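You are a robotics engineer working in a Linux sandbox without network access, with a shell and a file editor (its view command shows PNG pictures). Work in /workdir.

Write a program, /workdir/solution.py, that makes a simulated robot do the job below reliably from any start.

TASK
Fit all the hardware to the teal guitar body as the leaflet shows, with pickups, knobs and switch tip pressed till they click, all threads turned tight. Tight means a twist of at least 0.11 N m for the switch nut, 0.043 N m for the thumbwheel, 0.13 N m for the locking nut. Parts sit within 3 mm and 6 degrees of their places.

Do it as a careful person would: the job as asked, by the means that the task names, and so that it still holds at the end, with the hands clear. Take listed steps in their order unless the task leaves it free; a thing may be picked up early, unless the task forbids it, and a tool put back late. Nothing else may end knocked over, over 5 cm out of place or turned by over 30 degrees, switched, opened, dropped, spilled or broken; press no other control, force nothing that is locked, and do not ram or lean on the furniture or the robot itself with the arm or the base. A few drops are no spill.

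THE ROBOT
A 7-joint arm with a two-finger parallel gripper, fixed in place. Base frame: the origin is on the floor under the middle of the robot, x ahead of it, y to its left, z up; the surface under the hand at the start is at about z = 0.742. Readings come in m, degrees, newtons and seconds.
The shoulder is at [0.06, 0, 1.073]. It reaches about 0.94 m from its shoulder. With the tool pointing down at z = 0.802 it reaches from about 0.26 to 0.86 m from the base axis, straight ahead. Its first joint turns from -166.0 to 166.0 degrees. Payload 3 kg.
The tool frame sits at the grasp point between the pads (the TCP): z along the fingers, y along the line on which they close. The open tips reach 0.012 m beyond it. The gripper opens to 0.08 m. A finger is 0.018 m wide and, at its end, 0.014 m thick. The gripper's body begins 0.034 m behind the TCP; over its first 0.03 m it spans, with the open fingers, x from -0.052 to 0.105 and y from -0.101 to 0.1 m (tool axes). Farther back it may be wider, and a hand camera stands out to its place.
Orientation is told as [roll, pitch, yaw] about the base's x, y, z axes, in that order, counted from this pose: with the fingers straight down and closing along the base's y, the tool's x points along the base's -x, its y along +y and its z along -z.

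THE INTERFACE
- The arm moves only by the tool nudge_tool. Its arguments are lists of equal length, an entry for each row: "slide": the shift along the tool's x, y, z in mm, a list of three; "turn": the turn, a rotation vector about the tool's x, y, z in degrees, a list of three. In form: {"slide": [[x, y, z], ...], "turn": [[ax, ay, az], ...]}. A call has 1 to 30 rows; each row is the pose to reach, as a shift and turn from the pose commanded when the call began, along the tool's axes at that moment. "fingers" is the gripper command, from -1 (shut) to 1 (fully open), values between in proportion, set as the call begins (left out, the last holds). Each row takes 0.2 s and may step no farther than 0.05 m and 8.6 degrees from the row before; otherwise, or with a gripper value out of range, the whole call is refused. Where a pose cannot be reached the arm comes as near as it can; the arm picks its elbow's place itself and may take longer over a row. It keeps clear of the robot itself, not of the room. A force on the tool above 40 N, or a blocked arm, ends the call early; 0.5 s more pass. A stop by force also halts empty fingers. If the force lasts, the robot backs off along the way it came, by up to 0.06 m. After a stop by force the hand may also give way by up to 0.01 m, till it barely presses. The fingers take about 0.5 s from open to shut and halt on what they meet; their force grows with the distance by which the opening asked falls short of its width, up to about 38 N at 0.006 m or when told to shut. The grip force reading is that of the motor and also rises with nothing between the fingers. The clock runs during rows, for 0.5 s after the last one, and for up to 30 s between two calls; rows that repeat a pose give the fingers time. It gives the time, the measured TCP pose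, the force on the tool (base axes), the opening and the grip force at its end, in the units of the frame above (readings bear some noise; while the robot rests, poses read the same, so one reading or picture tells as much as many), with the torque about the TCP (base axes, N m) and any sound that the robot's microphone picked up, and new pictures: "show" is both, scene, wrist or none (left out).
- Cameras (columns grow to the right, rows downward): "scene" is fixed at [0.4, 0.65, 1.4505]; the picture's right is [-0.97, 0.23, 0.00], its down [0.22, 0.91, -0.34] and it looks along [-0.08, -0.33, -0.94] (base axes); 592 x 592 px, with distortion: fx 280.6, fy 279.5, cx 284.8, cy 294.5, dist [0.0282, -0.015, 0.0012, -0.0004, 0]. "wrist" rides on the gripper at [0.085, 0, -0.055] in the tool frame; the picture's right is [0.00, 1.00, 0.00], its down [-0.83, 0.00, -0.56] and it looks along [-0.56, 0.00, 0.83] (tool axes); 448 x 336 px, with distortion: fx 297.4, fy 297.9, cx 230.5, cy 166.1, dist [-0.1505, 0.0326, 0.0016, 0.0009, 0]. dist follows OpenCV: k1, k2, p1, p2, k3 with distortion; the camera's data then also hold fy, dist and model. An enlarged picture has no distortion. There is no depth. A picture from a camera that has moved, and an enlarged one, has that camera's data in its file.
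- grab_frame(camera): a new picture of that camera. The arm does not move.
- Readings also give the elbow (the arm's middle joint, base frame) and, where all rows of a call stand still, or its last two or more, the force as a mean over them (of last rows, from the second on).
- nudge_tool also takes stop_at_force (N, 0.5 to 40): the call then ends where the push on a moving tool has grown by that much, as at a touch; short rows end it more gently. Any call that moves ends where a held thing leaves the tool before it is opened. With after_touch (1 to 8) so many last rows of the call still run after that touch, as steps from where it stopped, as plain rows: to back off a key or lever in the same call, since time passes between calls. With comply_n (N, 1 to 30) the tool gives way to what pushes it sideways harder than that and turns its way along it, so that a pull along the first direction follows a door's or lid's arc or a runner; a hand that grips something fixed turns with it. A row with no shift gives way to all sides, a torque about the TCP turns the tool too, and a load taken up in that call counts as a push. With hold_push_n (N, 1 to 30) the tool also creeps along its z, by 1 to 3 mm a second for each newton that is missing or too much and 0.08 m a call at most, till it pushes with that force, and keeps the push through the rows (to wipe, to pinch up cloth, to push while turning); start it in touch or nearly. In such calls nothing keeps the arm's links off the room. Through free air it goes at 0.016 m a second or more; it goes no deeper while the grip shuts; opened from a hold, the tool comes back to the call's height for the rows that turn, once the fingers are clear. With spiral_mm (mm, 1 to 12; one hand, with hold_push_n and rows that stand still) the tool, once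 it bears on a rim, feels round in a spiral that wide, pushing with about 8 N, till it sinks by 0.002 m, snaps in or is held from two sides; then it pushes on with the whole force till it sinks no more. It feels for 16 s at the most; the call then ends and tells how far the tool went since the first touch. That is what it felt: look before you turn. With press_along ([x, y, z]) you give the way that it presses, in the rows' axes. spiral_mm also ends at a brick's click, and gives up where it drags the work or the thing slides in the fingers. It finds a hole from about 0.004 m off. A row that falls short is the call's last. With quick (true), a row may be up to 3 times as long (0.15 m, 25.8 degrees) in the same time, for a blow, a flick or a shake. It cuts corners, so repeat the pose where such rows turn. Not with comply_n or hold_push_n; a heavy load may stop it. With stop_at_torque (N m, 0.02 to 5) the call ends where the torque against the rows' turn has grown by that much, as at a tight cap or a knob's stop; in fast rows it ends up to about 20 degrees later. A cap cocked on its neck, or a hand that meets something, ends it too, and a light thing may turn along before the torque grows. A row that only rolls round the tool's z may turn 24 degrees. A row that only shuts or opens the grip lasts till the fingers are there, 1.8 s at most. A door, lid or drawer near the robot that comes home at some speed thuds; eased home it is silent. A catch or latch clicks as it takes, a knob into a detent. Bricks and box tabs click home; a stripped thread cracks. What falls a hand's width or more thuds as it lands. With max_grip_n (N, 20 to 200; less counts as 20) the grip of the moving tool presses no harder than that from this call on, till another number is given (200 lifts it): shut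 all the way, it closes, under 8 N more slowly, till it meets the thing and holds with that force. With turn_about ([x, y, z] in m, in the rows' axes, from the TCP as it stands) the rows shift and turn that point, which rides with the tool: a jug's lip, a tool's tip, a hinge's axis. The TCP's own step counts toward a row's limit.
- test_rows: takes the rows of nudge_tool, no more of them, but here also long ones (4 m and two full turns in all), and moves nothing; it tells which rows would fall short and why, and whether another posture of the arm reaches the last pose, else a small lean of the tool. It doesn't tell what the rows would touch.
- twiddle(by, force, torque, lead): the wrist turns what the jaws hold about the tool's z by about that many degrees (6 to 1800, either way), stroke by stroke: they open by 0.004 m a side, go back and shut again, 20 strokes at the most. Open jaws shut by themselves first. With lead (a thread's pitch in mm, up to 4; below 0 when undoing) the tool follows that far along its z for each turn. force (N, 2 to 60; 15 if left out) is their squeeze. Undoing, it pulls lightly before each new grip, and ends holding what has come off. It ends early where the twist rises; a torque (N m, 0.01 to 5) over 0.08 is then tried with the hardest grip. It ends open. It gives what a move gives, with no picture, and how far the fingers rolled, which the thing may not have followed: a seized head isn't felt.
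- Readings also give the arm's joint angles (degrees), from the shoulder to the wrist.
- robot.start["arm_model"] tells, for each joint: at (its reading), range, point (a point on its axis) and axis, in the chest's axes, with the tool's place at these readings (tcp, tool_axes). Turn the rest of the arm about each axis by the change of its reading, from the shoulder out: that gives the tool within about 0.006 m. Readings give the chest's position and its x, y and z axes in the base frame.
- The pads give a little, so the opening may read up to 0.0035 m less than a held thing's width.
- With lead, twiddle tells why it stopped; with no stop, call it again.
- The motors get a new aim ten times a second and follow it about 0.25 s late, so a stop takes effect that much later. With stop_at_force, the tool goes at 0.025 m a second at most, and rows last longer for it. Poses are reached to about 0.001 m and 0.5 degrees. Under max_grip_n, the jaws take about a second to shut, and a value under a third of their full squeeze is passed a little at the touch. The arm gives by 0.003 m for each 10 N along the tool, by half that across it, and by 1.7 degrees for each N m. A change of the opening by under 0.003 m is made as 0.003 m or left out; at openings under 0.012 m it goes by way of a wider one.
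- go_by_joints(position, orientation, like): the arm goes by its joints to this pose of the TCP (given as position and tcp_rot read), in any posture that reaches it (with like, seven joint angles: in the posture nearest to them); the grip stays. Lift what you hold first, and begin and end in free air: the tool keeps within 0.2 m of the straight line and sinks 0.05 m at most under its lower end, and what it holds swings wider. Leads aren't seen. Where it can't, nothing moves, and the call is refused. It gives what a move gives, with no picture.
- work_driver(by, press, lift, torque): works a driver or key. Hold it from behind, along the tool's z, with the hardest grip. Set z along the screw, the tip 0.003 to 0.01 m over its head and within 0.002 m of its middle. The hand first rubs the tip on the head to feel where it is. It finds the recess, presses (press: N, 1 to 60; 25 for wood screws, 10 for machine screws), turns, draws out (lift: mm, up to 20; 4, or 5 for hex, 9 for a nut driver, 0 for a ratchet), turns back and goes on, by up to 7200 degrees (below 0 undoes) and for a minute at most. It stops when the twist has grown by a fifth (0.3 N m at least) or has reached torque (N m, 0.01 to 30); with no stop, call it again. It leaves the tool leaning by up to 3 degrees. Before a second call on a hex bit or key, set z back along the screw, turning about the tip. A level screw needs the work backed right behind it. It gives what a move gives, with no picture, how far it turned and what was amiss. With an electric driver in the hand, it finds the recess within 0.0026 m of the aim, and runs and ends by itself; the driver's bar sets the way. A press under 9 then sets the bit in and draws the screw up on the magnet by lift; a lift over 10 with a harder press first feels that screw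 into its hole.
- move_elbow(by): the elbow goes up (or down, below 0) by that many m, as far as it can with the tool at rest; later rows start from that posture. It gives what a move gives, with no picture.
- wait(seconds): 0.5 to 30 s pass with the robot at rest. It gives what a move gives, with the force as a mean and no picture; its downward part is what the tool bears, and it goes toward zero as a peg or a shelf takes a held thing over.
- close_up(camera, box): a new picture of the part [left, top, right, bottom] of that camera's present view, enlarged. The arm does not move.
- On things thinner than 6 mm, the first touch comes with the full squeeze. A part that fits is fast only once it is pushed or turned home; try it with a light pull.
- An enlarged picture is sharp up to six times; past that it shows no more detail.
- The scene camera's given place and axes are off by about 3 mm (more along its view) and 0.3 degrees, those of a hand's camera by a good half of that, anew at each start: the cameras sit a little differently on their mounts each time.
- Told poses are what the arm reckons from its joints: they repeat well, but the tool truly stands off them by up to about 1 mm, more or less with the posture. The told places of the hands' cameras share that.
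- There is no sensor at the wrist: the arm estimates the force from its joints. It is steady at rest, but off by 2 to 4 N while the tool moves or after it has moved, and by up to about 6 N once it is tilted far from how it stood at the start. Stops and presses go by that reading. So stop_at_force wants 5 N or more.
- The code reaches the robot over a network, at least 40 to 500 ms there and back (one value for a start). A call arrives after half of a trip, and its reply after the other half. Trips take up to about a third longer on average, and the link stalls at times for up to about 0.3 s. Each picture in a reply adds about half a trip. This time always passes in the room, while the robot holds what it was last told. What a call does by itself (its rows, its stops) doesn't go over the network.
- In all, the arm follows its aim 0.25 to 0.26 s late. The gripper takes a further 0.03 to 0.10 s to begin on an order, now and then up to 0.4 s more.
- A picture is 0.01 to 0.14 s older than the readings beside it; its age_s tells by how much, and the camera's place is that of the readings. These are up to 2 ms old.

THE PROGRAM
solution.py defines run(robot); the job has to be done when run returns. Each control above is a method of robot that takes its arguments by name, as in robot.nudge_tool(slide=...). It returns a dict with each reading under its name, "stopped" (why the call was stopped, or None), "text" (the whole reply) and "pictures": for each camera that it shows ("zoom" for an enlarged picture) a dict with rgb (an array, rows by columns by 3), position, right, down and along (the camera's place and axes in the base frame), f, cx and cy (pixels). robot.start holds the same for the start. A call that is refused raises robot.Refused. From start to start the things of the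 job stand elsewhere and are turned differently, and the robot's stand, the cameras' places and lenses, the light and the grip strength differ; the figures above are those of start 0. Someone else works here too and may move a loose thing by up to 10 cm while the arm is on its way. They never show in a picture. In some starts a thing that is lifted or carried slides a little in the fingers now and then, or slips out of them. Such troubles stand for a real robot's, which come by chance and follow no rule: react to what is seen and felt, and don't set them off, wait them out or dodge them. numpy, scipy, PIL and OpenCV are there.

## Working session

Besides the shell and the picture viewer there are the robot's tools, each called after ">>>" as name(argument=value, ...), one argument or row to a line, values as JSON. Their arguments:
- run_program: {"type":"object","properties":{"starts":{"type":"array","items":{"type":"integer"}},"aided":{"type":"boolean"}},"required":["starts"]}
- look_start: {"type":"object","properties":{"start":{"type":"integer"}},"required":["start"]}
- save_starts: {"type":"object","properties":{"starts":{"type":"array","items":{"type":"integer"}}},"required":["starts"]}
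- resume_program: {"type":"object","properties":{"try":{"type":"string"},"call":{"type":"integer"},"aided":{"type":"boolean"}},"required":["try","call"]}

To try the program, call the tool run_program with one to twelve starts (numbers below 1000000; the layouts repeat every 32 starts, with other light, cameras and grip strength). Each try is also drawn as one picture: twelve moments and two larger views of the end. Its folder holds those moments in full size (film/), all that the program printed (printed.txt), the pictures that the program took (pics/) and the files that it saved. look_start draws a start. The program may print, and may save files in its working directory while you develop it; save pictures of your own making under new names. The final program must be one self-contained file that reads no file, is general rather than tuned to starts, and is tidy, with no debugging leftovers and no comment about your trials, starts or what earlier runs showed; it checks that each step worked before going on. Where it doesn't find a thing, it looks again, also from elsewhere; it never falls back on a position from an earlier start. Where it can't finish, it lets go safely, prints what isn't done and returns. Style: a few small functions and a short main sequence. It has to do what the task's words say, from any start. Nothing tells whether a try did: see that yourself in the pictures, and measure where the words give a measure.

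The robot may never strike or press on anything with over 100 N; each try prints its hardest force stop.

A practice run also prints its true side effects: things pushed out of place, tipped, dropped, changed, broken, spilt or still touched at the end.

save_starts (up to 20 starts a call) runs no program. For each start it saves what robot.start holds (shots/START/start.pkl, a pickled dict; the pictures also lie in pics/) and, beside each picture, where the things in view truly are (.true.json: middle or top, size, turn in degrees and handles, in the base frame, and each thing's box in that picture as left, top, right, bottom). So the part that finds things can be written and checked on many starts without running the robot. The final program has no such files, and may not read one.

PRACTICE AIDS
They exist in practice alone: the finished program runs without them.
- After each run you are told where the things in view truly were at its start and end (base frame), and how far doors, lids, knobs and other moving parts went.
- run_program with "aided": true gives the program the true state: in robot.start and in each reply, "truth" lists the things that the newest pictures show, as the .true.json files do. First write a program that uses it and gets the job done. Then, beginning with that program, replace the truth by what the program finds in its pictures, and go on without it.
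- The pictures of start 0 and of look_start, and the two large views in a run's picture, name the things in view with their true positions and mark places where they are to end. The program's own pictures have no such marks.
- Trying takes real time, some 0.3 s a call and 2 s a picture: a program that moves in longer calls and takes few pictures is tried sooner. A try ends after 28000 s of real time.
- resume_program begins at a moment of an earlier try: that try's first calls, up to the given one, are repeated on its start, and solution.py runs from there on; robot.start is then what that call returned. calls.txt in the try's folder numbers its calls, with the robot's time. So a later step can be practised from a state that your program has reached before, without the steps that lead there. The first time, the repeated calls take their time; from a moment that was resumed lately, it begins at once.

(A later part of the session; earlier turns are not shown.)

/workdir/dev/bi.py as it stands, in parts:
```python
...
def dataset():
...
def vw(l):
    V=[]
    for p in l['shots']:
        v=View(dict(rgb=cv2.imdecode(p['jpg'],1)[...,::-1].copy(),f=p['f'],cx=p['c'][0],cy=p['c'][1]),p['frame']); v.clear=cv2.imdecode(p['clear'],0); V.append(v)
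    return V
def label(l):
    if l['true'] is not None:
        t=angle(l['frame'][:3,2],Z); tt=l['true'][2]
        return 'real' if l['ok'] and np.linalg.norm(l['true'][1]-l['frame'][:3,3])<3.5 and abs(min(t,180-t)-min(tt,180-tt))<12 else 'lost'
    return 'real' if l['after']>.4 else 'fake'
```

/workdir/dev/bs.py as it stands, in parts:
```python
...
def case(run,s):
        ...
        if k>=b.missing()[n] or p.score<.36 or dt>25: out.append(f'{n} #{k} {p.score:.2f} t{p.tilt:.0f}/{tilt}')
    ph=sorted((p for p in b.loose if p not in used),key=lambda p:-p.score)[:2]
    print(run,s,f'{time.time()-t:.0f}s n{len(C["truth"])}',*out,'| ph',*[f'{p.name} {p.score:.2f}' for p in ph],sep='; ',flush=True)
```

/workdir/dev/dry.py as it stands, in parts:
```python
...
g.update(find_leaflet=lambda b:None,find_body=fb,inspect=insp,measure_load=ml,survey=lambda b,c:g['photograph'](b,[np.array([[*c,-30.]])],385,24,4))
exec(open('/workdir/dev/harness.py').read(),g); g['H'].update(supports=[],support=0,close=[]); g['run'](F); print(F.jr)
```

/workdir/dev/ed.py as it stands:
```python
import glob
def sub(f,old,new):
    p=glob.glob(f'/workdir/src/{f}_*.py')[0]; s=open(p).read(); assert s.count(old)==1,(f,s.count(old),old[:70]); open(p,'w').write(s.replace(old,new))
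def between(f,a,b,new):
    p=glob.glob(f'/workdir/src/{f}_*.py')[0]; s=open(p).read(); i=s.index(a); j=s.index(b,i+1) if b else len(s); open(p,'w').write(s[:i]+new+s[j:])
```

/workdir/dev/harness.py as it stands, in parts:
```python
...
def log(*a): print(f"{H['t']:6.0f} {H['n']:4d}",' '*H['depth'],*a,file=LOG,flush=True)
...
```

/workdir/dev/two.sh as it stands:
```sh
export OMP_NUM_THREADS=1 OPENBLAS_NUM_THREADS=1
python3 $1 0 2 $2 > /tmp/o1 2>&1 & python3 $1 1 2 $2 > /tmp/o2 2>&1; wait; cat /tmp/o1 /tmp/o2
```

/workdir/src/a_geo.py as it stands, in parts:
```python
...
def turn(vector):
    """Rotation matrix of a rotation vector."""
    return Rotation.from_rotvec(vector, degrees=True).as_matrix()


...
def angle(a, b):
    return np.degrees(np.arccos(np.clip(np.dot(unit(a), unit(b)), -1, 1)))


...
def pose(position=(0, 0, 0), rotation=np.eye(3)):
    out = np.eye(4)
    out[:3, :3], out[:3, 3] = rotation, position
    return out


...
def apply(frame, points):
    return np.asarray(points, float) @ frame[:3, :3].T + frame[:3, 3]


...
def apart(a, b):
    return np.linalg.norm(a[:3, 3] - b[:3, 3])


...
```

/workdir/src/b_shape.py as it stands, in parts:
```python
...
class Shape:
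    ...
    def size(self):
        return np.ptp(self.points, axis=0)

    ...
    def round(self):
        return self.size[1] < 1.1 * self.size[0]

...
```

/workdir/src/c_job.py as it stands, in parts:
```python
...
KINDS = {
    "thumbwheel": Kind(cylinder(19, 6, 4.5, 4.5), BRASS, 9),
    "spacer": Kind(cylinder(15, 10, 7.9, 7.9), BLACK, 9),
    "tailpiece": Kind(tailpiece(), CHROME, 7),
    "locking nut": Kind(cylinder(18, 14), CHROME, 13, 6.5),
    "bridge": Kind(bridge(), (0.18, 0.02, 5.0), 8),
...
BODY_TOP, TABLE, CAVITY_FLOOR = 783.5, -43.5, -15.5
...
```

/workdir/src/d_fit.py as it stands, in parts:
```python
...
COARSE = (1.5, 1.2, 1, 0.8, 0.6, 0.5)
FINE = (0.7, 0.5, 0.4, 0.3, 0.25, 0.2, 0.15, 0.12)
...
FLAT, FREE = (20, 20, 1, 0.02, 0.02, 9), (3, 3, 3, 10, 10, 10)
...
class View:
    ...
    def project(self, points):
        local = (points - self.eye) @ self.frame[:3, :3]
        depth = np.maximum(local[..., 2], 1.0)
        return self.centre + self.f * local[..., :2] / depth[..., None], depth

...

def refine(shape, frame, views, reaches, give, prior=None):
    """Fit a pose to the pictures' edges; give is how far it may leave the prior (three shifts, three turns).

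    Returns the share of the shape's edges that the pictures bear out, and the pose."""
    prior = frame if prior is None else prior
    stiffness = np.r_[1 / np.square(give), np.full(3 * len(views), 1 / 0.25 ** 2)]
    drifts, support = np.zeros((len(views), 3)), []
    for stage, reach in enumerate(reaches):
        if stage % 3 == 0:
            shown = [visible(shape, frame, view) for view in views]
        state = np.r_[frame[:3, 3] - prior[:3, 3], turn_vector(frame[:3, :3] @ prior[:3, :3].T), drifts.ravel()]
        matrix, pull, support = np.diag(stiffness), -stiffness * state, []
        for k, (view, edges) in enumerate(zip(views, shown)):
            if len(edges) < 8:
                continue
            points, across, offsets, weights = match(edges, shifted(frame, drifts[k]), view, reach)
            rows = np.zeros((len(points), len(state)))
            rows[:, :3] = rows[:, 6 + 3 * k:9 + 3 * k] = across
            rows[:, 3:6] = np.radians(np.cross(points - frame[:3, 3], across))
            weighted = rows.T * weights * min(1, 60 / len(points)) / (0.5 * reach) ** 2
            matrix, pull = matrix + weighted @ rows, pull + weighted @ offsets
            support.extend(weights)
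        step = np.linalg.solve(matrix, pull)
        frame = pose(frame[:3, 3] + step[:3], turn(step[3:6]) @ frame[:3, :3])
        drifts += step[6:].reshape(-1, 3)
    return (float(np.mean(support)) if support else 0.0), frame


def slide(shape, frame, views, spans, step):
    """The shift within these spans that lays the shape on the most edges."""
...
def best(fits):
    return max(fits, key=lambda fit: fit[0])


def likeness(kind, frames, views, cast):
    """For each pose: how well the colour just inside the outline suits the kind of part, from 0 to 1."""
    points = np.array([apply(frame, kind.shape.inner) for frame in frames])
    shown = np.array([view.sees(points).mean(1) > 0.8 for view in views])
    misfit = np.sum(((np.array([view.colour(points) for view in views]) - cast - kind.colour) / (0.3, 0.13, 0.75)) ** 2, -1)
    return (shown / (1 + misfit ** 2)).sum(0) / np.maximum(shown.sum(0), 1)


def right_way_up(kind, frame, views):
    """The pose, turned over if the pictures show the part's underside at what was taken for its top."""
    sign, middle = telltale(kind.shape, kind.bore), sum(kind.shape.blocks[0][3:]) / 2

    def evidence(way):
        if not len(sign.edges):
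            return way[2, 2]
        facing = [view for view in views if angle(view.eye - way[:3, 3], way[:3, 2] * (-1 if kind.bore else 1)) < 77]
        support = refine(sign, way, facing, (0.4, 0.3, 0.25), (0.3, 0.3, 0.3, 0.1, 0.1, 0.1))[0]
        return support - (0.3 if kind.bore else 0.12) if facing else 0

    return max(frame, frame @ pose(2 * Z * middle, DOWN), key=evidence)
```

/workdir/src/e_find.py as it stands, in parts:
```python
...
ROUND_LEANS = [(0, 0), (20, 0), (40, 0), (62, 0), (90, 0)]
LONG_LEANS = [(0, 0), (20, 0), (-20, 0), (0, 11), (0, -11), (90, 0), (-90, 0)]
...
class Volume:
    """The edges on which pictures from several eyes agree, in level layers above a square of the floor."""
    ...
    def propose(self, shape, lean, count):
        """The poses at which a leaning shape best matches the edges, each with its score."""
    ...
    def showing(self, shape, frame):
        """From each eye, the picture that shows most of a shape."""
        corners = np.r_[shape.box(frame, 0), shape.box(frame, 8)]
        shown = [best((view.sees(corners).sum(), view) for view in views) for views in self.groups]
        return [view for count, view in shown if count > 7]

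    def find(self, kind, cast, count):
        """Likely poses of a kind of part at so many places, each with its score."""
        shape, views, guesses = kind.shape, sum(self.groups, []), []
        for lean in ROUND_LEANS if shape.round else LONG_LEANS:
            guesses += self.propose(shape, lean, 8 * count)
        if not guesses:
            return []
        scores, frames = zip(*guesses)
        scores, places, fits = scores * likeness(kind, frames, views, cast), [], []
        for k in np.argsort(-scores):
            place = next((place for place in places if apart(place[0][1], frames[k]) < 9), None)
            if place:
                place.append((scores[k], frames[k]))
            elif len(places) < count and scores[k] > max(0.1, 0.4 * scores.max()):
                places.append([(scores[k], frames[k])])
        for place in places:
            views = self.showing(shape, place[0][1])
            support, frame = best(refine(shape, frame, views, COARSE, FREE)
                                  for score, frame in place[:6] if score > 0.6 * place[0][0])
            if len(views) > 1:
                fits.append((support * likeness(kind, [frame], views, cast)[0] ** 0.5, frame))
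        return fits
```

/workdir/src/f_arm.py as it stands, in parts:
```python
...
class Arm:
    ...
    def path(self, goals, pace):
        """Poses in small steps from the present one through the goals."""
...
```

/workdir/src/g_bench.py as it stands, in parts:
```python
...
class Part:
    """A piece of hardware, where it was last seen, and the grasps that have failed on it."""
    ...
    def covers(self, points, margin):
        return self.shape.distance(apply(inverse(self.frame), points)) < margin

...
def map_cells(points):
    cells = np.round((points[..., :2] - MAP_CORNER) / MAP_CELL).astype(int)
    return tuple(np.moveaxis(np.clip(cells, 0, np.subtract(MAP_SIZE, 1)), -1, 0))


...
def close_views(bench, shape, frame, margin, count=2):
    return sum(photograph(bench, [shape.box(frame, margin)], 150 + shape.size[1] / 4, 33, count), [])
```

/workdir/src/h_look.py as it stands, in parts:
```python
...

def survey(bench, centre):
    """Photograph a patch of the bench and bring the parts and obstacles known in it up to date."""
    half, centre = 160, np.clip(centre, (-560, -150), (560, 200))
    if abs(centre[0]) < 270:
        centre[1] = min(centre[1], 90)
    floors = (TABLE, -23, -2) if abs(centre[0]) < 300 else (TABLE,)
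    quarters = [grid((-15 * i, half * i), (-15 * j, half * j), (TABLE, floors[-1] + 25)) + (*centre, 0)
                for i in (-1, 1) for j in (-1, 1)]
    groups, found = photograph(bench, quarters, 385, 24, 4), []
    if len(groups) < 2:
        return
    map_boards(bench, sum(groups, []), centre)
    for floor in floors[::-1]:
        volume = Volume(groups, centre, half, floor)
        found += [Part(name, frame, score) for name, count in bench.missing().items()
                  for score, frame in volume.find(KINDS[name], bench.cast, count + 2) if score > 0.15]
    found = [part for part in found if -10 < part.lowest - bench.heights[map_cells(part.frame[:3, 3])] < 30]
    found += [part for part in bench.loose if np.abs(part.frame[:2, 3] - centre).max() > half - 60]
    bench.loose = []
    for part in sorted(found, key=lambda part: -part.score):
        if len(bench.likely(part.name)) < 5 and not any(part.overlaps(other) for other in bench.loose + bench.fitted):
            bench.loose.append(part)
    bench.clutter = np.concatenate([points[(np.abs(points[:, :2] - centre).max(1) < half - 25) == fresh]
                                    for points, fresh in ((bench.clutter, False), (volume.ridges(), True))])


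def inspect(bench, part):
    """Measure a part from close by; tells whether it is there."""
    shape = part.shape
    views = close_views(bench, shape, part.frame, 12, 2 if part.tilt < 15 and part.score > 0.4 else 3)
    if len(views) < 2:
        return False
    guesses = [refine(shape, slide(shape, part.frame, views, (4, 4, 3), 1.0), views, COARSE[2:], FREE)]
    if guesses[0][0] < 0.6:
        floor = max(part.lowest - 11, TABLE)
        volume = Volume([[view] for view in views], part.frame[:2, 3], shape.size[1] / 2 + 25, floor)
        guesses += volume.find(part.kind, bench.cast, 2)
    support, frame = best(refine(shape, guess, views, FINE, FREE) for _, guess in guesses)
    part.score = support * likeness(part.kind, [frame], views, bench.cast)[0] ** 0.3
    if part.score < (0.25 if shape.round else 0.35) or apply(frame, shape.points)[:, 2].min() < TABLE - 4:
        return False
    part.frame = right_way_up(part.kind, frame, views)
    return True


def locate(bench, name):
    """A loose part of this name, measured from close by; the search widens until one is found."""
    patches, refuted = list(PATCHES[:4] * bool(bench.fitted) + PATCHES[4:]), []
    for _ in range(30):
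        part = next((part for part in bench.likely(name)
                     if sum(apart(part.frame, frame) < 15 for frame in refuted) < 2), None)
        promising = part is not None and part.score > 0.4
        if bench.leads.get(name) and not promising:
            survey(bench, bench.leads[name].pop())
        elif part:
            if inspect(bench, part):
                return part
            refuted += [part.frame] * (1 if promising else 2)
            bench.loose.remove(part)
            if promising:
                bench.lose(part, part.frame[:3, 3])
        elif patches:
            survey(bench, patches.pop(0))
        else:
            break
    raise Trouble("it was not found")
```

View /workdir/v/a.png

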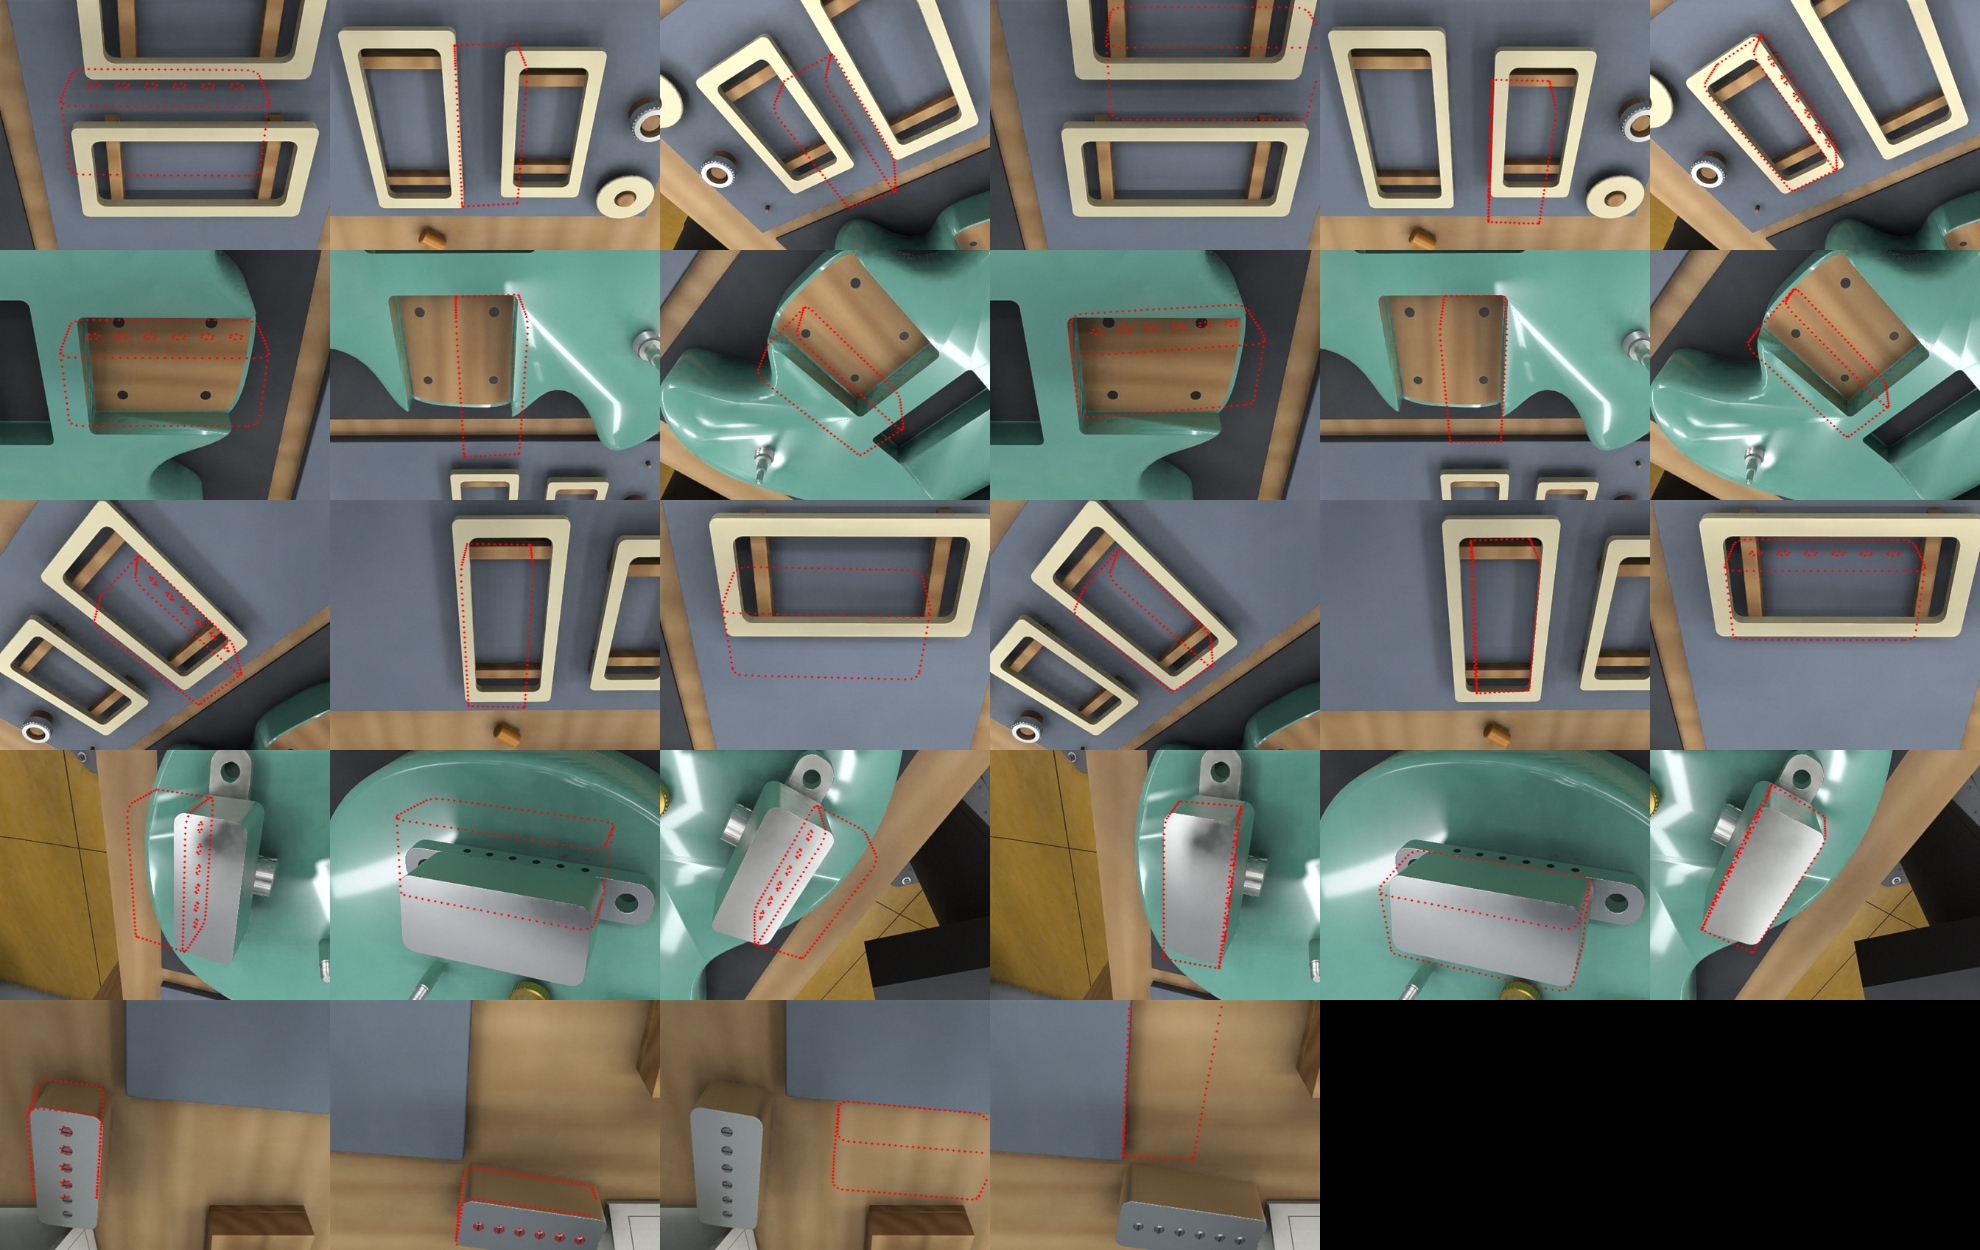

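```bash
cd /workdir/dev; cp -r ../src /workdir/dev/old/src022; cat > /tmp/ed4.py <<'E'
import sys; sys.path.insert(0,'/workdir/dev')
from ed import *
sub('d','''def refine(shape, frame, views, reaches, give, prior=None):''','''def plainly(weights, _):
    return weights.mean()


def evenly(weights, directions):
    """A mean of the weights that is low unless the edges of each direction are borne out."""
    ways = np.abs(directions).argmax(1)
    counts = np.bincount(ways)
    means = np.bincount(ways, weights) / np.maximum(counts, 1)
    return np.exp(np.average(np.log(means + 0.01), weights=counts ** 0.3 * (counts > 8) + 1e-6))


def refine(shape, frame, views, reaches, give, prior=None, judge=plainly):''')
sub('d','''            support.extend(weights)
''','''            support.append((weights, edges[:, 1]))
''')
sub('d','(float(np.mean(support)) if support else 0.0), frame','(float(judge(*map(np.concatenate, zip(*support)))) if support else 0.0), frame')
sub('d','''def right_way_up(''','''def attitudes(shape, frame):
    """A pose turned about its middle in all the ways that the part may lie."""
    if not shape.round:
        return [frame @ pose(rotation=turn(Y * roll)) for roll in range(0, 360, 12)]
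    return [pose(frame[:3, 3], turn(Z * yaw) @ turn(Y * tilt))
            for tilt in (0, 30, 60, 90) for yaw in range(0, 360, 360 // (1 + tilt // 5))]


def right_way_up(''')
between('e','    def find(self',None,'''    def places(self, kind, cast, count):
        """Where a kind of part may lie, the likeliest place first; each place is a list of scores and poses."""
        leans, places = ROUND_LEANS if kind.shape.round else LONG_LEANS, []
        guesses = [guess for lean in leans for guess in self.propose(kind.shape, lean, count)]
        suits = likeness(kind, [frame for _, frame in guesses], sum(self.groups, []), cast) if guesses else []
        for score, frame in ranked((score * suit, frame) for (score, frame), suit in zip(guesses, suits)):
            place = next((place for place in places if apart(place[0][1], frame) < 9), None)
            if place:
                place.append((score, frame))
            elif score > 0.1:
                places.append([(score, frame)])
        return places

    def fit(self, kind, cast, place):
        """The score and the pose of a kind of part at such a place."""
        views = self.showing(kind.shape, place[0][1])
        if len(views) < 2:
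            return 0.0, place[0][1]
        support, frame = best(refine(kind.shape, frame, views, COARSE, FREE, judge=evenly)
                              for score, frame in place[:6] if score > 0.6 * place[0][0])
        return support * likeness(kind, [frame], views, cast)[0] ** 0.5, frame
''')
sub('d','''def likeness(''','''def ranked(fits):
    return sorted(fits, key=lambda fit: -fit[0])


def likeness(''')
sub('h','''def survey(bench''','''def make_out(bench, volume):
    """The missing parts that a volume may hold; a place that one part explains is not tried for another."""
    missing, tries, found = bench.missing(), collections.Counter(), []
    for _, name, place in ranked((place[0][0], name, place)
                                 for name in missing for place in volume.places(KINDS[name], bench.cast, 40)):
        taken = any(part.score > 0.5 and part.covers(place[0][1][:3, 3], 3) for part in found + bench.fitted)
        if not taken and tries[name] < missing[name] + 5:
            tries[name] += 1
            score, frame = volume.fit(KINDS[name], bench.cast, place)
            found.append(Part(name, frame, score))
    return [part for part in found if part.score > 0.15
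            and -10 < part.lowest - bench.heights[map_cells(part.frame[:3, 3])] < 30]


def survey(bench''')
between('h','        found += [Part(name, frame, score) for name','    found += [part for part in bench.loose','''        found += make_out(bench, volume)
''')
between('h','def inspect','def locate','''def fit_closely(bench, part, views):
    """The best fit of a part near its supposed pose; the worse it fits, the more poses are tried."""
    kind, shape = part.kind, part.shape

    def settle(guess):
        return refine(shape, slide(shape, guess, views, (4, 4, 3), 1.0), views, COARSE[2:], FREE, judge=evenly)

    def polish(fit):
        frame = refine(shape, fit[1], views, FINE, FREE)[1]
        support = refine(shape, frame, views, (0.3, 0.25, 0.25), FREE, judge=evenly)[0]
        return support * likeness(kind, [frame], views, bench.cast)[0] ** 0.3, frame

    fits = [polish(settle(part.frame))]
    if fits[0][0] < 0.6:
        floor = max(part.lowest - 11, TABLE)
        volume = Volume([[view] for view in views], part.frame[:2, 3], shape.size[1] / 2 + 25, floor)
        fits += [polish(volume.fit(kind, bench.cast, place)) for place in volume.places(kind, bench.cast, 16)[:2]]
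    if best(fits)[0] < 0.45:
        fits += map(polish, ranked(map(settle, attitudes(shape, best(fits)[1])))[:4])
    return best(fits)


def inspect(bench, part):
    """Measure a part from close by; tells whether it is there."""
    views = close_views(bench, part.shape, part.frame, 12, 2 if part.tilt < 15 and part.score > 0.4 else 3)
    if len(views) < 2:
        return False
    part.score, frame = fit_closely(bench, part, views)
    if part.score < 0.29 or apply(frame, part.shape.points)[:, 2].min() < TABLE - 4:
        return False
    part.frame = right_way_up(part.kind, frame, views)
    return True


''')
E
python3 /tmp/ed4.py
cat > t38.py <<'E'
from bi import *
D=dataset(); R=collections.defaultdict(lambda:collections.defaultdict(list)); t=time.time()
D=[l for l in D if l['after']<.46 or label(l)!='real'][int(sys.argv[1])::int(sys.argv[2])]
for l in D:
    lb=label(l); V=vw(l); p=Part(l['name'],l['guess'],l['score']); s,f=fit_closely(types.SimpleNamespace(cast=l['cast']),p,V); f=right_way_up(p.kind,f,V)
    if lb=='lost' or lb=='real' and (apart(f,l['frame'])>1 or angle(f[:3,2],l['frame'][:3,2])>5) or lb=='fake' and s>.27:
        print(lb,l['key'],l['n'],l['name'],f'{l["after"]:.2f}->{s:.2f}',l['frame'][:3,3].round(1),f[:3,3].round(1),round(angle(l['frame'][:3,2],Z)),round(angle(f[:3,2],Z)),l['true'] and (l['true'][1].round(1),l['true'][2]))
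    R[l['name']]['fake' if lb=='fake' else 'real'].append(s)
for n in R: print(f'{n:14s} real',np.sort(R[n]['real'])[:3],'fake',np.sort(R[n]['fake'])[::-1][:3])
print(len(D),time.time()-t)
E
bash two.sh t38.py
```

```text
real 020_start62 1208 neck pickup 0.43->0.54 [  71.8 -105.2   14.4] [  71.8 -104.7   15.4] 88 90 None
fake 022_start94 255 spacer 0.20->0.63 [301.9 230.9 -36.9] [310.5 263.1 -36.1] 90 90 None
lost 022_start94 569 tailpiece 0.33->0.46 [380.   35.2 -29.4] [379.3  34.3 -30. ] 11 6 (array([379.6,  34.5, -29.3]), 7)
real 022_start94 851 locking nut 0.34->0.41 [117.2 -41.8  26.5] [116.7 -41.2  25.6] 0 2 (array([116.7, -40.7,  26.7]), 0)
bridge         real [0.37 0.42 0.51] fake [0.21 0.21 0.19]
locking nut    real [0.36 0.4  0.41] fake [0.22 0.22 0.13]
washer         real [0.47 0.47 0.47] fake []
tone knob      real [] fake [0.26]
spacer         real [] fake [0.63 0.25 0.21]
neck pickup    real [0.54] fake [0.23 0.21 0.19]
thumbwheel     real [0.41 0.43 0.44] fake []
tailpiece      real [0.43 0.43 0.45] fake [0.25]
switch nut     real [0.47 0.48 0.5 ] fake []
volume knob    real [0.42 0.43 0.43] fake []
switch tip     real [0.47 0.47 0.47] fake []
large ring     real [] fake [0.17 0.11 0.1 ]
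179 198.4576964378357
fake 020_start17 2017 neck pickup 0.29->0.56 [  73.7 -121.3   26.7] [ 73.9 -99.6  28.1] 82 172 None
fake 020_start3 549 neck pickup 0.38->0.40 [-399.6  169.7  -32. ] [-399.6  166.5  -30.5] 7 0 None
lost 022_start94 285 spacer 0.19->0.61 [309.6 264.6 -40.7] [310.  263.2 -36.6] 17 90 (array([310. , 263.6, -35.3]), 90)
lost 022_start94 855 bridge 0.29->0.37 [378.3 153.  -40. ] [379.1 155.8 -36.8] 102 89 (array([378.8, 155.5, -36.3]), 90)
locking nut    real [0.38 0.39 0.39] fake [0.24 0.22 0.21]
switch tip     real [0.48 0.48 0.49] fake []
spacer         real [0.61] fake [0.24 0.21 0.21]
neck pickup    real [0.41] fake [0.56 0.4  0.15]
thumbwheel     real [0.34 0.37 0.44] fake []
bridge         real [0.37 0.48 0.51] fake [0.17 0.17 0.16]
washer         real [0.47 0.47 0.48] fake []
volume knob    real [0.38 0.39 0.43] fake []
switch nut     real [0.46 0.46 0.47] fake []
tailpiece      real [0.37 0.39 0.44] fake [0.25]
large ring     real [] fake [0.24 0.2  0.14]
179 194.82822966575623
```

```bash
cd /workdir/dev; sed -i "s/ph=sorted((p for p in b.loose if p not in used)/ph=sorted((p for p in b.loose if p not in used and not ('knob' in p.name and p.score>.4))/" bs.py; time bash two.sh bs.py
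```

```text
020; 15; 35s n17; spacer #1 0.37 t4/90; | ph; bridge pickup 0.31; neck pickup 0.21
020; 22; 35s n16; bridge #0 0.34 t7/0; switch tip #0 0.36 t89/90; | ph; large ring 0.24; neck pickup 0.23
020; 31; 35s n19; | ph; bridge pickup 0.32; neck pickup 0.25
020; 44; 35s n16; bridge #0 0.36 t91/90; | ph; bridge pickup 0.32; locking nut 0.30
020; 55; 33s n19; | ph; bridge pickup 0.32; washer 0.27
020; 62; 31s n17; bridge #0 0.33 t89/90; | ph; bridge pickup 0.31; washer 0.25
022; 10; 33s n17; | ph; locking nut 0.24; neck pickup 0.23
022; 16; 34s n16; | ph; bridge pickup 0.33; locking nut 0.29
022; 19; 35s n16; | ph; volume knob 0.40; small ring 0.31
022; 24; 34s n19; MISS locking nut[378  14 -34]t87; volume knob #1 0.33 t1/0; | ph; bridge pickup 0.31; bridge pickup 0.30
022; 49; 36s n18; | ph; large ring 0.29; neck pickup 0.24
022; 91; 36s n16; | ph; bridge pickup 0.30; bridge pickup 0.29
020; 17; 35s n19; | ph; bridge pickup 0.31; washer 0.23
020; 3; 35s n19; | ph; bridge pickup 0.31; bridge pickup 0.28
020; 37; 35s n18; bridge #0 0.33 t6/8; | ph; bridge pickup 0.31; washer 0.27
020; 53; 36s n18; | ph; bridge pickup 0.33; washer 0.23
020; 59; 33s n19; | ph; bridge pickup 0.31; bridge pickup 0.30
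020; 8; 31s n17; | ph; bridge pickup 0.31; large ring 0.24
022; 11; 34s n18; | ph; small ring 0.33; bridge pickup 0.28
022; 18; 37s n16; | ph; bridge pickup 0.30; locking nut 0.28
022; 20; 37s n18; | ph; bridge pickup 0.27; neck pickup 0.24
022; 26; 37s n16; locking nut #1 0.25 t12/87; | ph; bridge pickup 0.30; neck pickup 0.25
022; 54; 36s n18; MISS bridge[283 220 -37]t0; switch tip #0 0.27 t88/90; | ph; washer 0.24; large ring 0.23
022; 94; 36s n19; MISS bridge[379 155 -36]t90; | ph; small ring 0.30; bridge pickup 0.30
real	7m2.525s
user	13m42.086s
sys	0m2.166s
```

```bash
cd /workdir/dev; sed -i 's/if part.score < 0.29 or/if part.score < 0.3 or/' ../src/h_look.py; cat > t39.py <<'E'
from bs import *
rows=[]
def crop(v,p,r):
    px,d=v.project(np.array([p],float)); h=max(8,int(r*v.f/d[0])); I=cv2.getRectSubPix(v.rgb[...,::-1].copy(),(2*h,2*h),tuple(map(float,px[0]))); return cv2.resize(I,(200,200),interpolation=cv2.INTER_CUBIC)[::-1,::-1]
def go(run,s,name,p,k):
    C=case(run,s); n,c,G=views(C)[k]; kind=KINDS[name]; cast=C['cast']; vol=Volume(G,c,160,TABLE); print('--',s,name)
    for i,pl in enumerate(vol.places(kind,cast,40)[:25]):
        hit=np.linalg.norm(pl[0][1][:2,3]-p[:2])<12
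        if hit or i<9: sc,f=vol.fit(kind,cast,pl); print('*' if hit else ' ',i,round(pl[0][0],2),pl[0][1][:3,3].round(),round(sc,2),f[:3,3].round(),round(angle(f[:3,2],Z)),round(Part(name,f,1).lowest),[(round(a,2),round(angle(b[:3,2],Z)),round(refine(kind.shape,b,vol.showing(kind.shape,b),COARSE,FREE,judge=evenly)[0],2)) for a,b in pl] if hit else '')
    I=[crop(v,p,kind.shape.size[1]*.7+8) for v in vol.showing(kind.shape,pose(p))]; rows.append(np.hstack(I+[np.zeros((200,200,3),np.uint8)]*(4-len(I))))
go('022',24,'locking nut',np.array((378,14,-34.)),0); go('022',54,'bridge',np.array((283,220,-37.)),1); go('022',94,'bridge',np.array((379,155,-36.)),1); go('022',54,'switch tip',[t[1] for t in case('022',54)['truth'] if t[0]=='switch tip'][0],2)
cv2.imwrite('/workdir/v/a.png',np.vstack([np.hstack(rows[:2]),np.hstack(rows[2:])]))
E
python3 t39.py 2>&1 | sed 's/np.float64//g' | cut -c1-230
```

```text
-- 24 locking nut
  0 0.6 [289.   4. -29.] 0.57 [287.   2. -30.] 0 -37 
  1 0.59 [ 285. -171.  -33.] 0.38 [ 286. -171.  -32.] 32 -42 
  2 0.58 [359. -86. -32.] 0.37 [359. -86. -31.] 28 -41 
  3 0.38 [248.  85. -27.] 0.31 [248.  84. -25.] 26 -35 
  4 0.36 [331.  84. -29.] 0.29 [334.  85. -30.] 16 -39 
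  5 0.33 [310.  80. -28.] 0.18 [309.  85. -30.] 95 -39 
  6 0.33 [269.  80. -28.] 0.18 [267.  85. -29.] 93 -38 
  7 0.31 [294.  80. -28.] 0.1 [297.  85. -30.] 96 -39 
  8 0.29 [ 264. -115.  -34.] 0.29 [ 264. -115.  -35.] 18 -44 
* 10 0.27 [379.  16. -36.] 0.22 [379.  15. -37.] 10 -45 [((0.27), 0, 0.22), ((0.25), 20, 0.2), ((0.25), 90, 0.2), ((0.22), 40, 0.18)]
-- 54 bridge
* 0 0.31 [281. 221. -37.] 0.24 [281. 221. -39.] 1 -46 [((0.31), 0, 0.27), ((0.22), 20, 0.26), ((0.19), 11, 0.23), ((0.16), 90, 0.15), ((0.16), 20, 0.36)]
  1 0.23 [336. 133. -32.] 0.17 [336. 135. -36.] 21 -44 
  2 0.19 [338. 118. -29.] 0.16 [338. 120. -36.] 93 -43 
  3 0.16 [353. 118. -29.] 0.08 [353. 118. -29.] 13 -45 
  4 0.15 [341. 111. -34.] 0.08 [341. 111. -34.] 92 -41 
* 5 0.15 [276. 211. -16.] 0.15 [276. 211. -19.] 8 -32 [((0.15), 11, 0.19)]
  6 0.14 [333. 153. -34.] 0.09 [331. 156. -33.] 6 -40 
  7 0.14 [378. 323. -37.] 0.11 [377. 322. -35.] 96 -43 
  8 0.14 [361.  53. -33.] 0.08 [361.  54. -32.] 12 -42 
-- 94 bridge
* 0 0.22 [376. 156. -37.] 0.18 [378. 153. -40.] 101 -48 [((0.22), 0, 0.1), ((0.18), 11, 0.09), ((0.18), 11, 0.07), ((0.18), 90, 0.18), ((0.17), 90, 0.19), ((0.16), 20, 0.1), ((0.16), 20, 0.14)]
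  1 0.21 [373.  38. -32.] 0.13 [379.  35. -32.] 30 -43 
  2 0.18 [391.  28. -24.] 0.08 [389.  27. -26.] 8 -39 
  3 0.17 [366.  61. -32.] 0.12 [365.  60. -32.] 2 -40 
  4 0.17 [388.  16. -30.] 0.13 [388.  16. -31.] 16 -40 
  5 0.16 [366. 113. -21.] 0.1 [363. 113. -24.] 16 -40 
  6 0.15 [368. 313. -30.] 0.03 [366. 311. -31.] 12 -41 
  7 0.15 [368. 101. -34.] 0.09 [367. 102. -32.] 11 -41 
  8 0.15 [376.  78. -29.] 0.07 [373.  76. -40.] 14 -50 
-- 54 switch tip
* 0 0.33 [-265.  116.  -33.] 0.27 [-265.  116.  -35.] 88 -41 [((0.33), 90, 0.34), ((0.25), 40, 0.27), ((0.22), 62, 0.31), ((0.18), 20, 0.18), ((0.16), 0, 0.26), ((0.15), 0, 0.22), ((0.01), 40, 0.18)]
```

View /workdir/v/a.png

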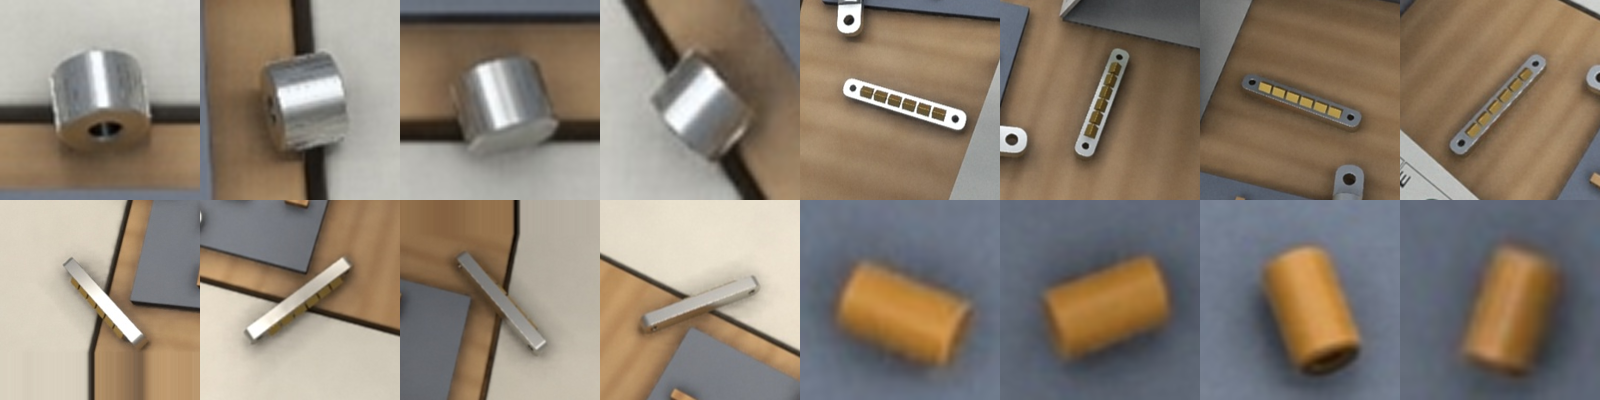

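```bash
cd /workdir; wc -l src/*.py; cat src/e_find.py
```

```text
   87 src/a_geo.py
  209 src/b_shape.py
   69 src/c_job.py
  175 src/d_fit.py
  115 src/e_find.py
  148 src/f_arm.py
  216 src/g_bench.py
  206 src/h_look.py
  280 src/i_grasp.py
  148 src/j_fit.py
 1653 total


# ---------------------------------------------------------------- searching for parts

CELL, LAYER, LAYERS = 1.25, 2.5, 20
ROUND_LEANS = [(0, 0), (20, 0), (40, 0), (62, 0), (90, 0)]
LONG_LEANS = [(0, 0), (20, 0), (-20, 0), (0, 11), (0, -11), (90, 0), (-90, 0)]


def flatten(views, corner, cells):
    """Edge directions (as doubled angles) that pictures from one eye show on a level plane, and where they show it."""
    steps = (np.arange(2 * cells) - 0.5) * CELL / 2
    plane = (corner + grid(steps, steps, [0])).reshape(2 * cells, -1, 3)
    field = np.zeros(plane.shape, np.float32)
    for view in views:
        pixels, depth = view.project(plane)
        rgb = cv2.GaussianBlur(view.rgb, (0, 0), np.clip(0.2 * view.f / depth.mean(), 0.1, 4))
        smooth = cv2.GaussianBlur(np.log(lookup(rgb, pixels).astype(np.float32) + 25), (0, 0), 1.0)
        gy, gx = cv2.Sobel(smooth, -1, 1, 0), cv2.Sobel(smooth, -1, 0, 1)
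        xx, yy, xy = (np.einsum("ijk,ijk->ij", a, b) for a, b in ((gx, gx), (gy, gy), (gx, gy)))
        field += np.dstack([yy - xx, -2 * xy, xx + yy + 0.2]) * (lookup(view.clear, pixels) / (xx + yy + 0.2))[..., None]
    return cv2.resize(field / np.maximum(field[..., 2:], 1), (cells, cells), interpolation=cv2.INTER_AREA)


@functools.lru_cache(maxsize=None)
def templates(shape, lean):
    """For each heading of a leaning shape: its rotation, its middle's height, and edge points with their directions."""
    tilt, dip = lean
    yaws = range(0, 360, 360 // (1 + tilt // 5)) if shape.round else range(0, 180, 5)
    eyes, out = grid((-110, 110), (-110, 110), [350]), []
    for yaw in yaws:
        rotation = turn(Z * yaw) @ turn(X * dip) @ turn(Y * tilt)
        edges = shape.edges[np.nonzero(shape.facing(eyes @ rotation))[1], :2] @ rotation.T
        edges = edges[np.abs(edges[:, 1, 2]) < 0.7]
        bins = np.round(np.arctan2(edges[:, 1, 1], edges[:, 1, 0]) * 8 / np.pi).astype(int) % 8
        order = np.argsort(bins, kind="stable")
        shares = np.cumsum(np.bincount(bins)[bins[order]] ** -0.6)
        picks = order[np.searchsorted(shares, (np.arange(80) + 0.5) / 80 * shares[-1])]
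        out.append((rotation, -(shape.points @ rotation[2]).min(), edges[picks, 0], bins[picks]))
    return out


class Volume:
    """The edges on which pictures from several eyes agree, in level layers above a square of the floor."""

    def __init__(self, groups, centre, half, floor):
        self.groups, self.corner = groups, np.r_[np.subtract(centre, half), floor]
        cells = 2 * int(half / CELL)
        total = np.zeros((LAYERS, cells, cells, 3), np.float32)
        for views in groups:
            field, eye = flatten(views, self.corner + Z * 15, cells), views[0].eye - self.corner
            for k, scale in enumerate((eye[2] - np.arange(LAYERS) * LAYER) / (eye[2] - 15)):
                total[k] += cv2.warpAffine(field, np.c_[np.eye(2) * scale, eye[1::-1] / CELL * (1 - scale)], (cells, cells))
        self.edges = (total[..., 0] + 1j * total[..., 1]) / np.maximum(total[..., 2], min(len(groups), 2.5))
        self.strength = {shrink: self.by_direction(shrink) for shrink in (1, 2)}

    def by_direction(self, shrink):
        cells = self.edges.shape[1] // shrink
        edges = self.edges.reshape(LAYERS, cells, shrink, cells, shrink).mean((2, 4))
        edges = np.pad(edges, ((1, 12), (0, 0), (0, 0))).ravel()
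        return [np.int16(np.maximum((edges * 1j ** (-k / 2)).real, -0.3) * 100) for k in range(8)]

    def ridges(self):
        """Points on the clear edges."""
        strength = np.abs(self.edges)
        cells = np.argwhere(strength.max(0) > 0.62)
        return self.corner + np.c_[cells * CELL, strength.argmax(0)[tuple(cells.T)] * LAYER]

    def propose(self, shape, lean, count):
        """The poses at which a leaning shape best matches the edges, each with its score."""
        shrink = 1 if shape.round else 2
        cell, cells, options = CELL * shrink, self.edges.shape[1] // shrink, templates(shape, lean)
        top, choice = np.zeros((2, 8 * cells * cells), np.int16)
        for k, (_, height, points, bins) in enumerate(options):
            spots = np.round((points + Z * height) / (cell, cell, LAYER)).astype(int)
            total = np.zeros_like(top)
            for start, direction in zip(np.maximum((spots + (0, 0, 1)) @ (cells, 1, cells * cells), 0), bins):
                total += self.strength[shrink][direction][start:start + len(top)]
            choice[total > top] = k
            np.maximum(top, total, out=top)
        top, choice = top.reshape(8, cells, cells), choice.reshape(8, cells, cells)
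        level, score = top.argmax(0), top.max(0)
        peaks = np.argwhere((score == ndimage.maximum_filter(score, 9)) & (score > 800))
        for i, j in peaks[np.argsort(-score[tuple(peaks.T)])[:count]]:
            rotation, height = options[choice[level[i, j], i, j]][:2]
            place = (i + 0.5) * cell - CELL / 2, (j + 0.5) * cell - CELL / 2, level[i, j] * LAYER + height
            yield score[i, j] / 8000, pose(self.corner + place, rotation)

    def showing(self, shape, frame):
        """From each eye, the picture that shows most of a shape."""
        corners = np.r_[shape.box(frame, 0), shape.box(frame, 8)]
        shown = [best((view.sees(corners).sum(), view) for view in views) for views in self.groups]
        return [view for count, view in shown if count > 7]

    def places(self, kind, cast, count):
        """Where a kind of part may lie, the likeliest place first; each place is a list of scores and poses."""
        leans, places = ROUND_LEANS if kind.shape.round else LONG_LEANS, []
        guesses = [guess for lean in leans for guess in self.propose(kind.shape, lean, count)]
        suits = likeness(kind, [frame for _, frame in guesses], sum(self.groups, []), cast) if guesses else []
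        for score, frame in ranked((score * suit, frame) for (score, frame), suit in zip(guesses, suits)):
            place = next((place for place in places if apart(place[0][1], frame) < 9), None)
            if place:
                place.append((score, frame))
            elif score > 0.1:
                places.append([(score, frame)])
        return places

    def fit(self, kind, cast, place):
        """The score and the pose of a kind of part at such a place."""
        views = self.showing(kind.shape, place[0][1])
        if len(views) < 2:
            return 0.0, place[0][1]
        support, frame = best(refine(kind.shape, frame, views, COARSE, FREE, judge=evenly)
                              for score, frame in place[:6] if score > 0.6 * place[0][0])
        return support * likeness(kind, [frame], views, cast)[0] ** 0.5, frame
```

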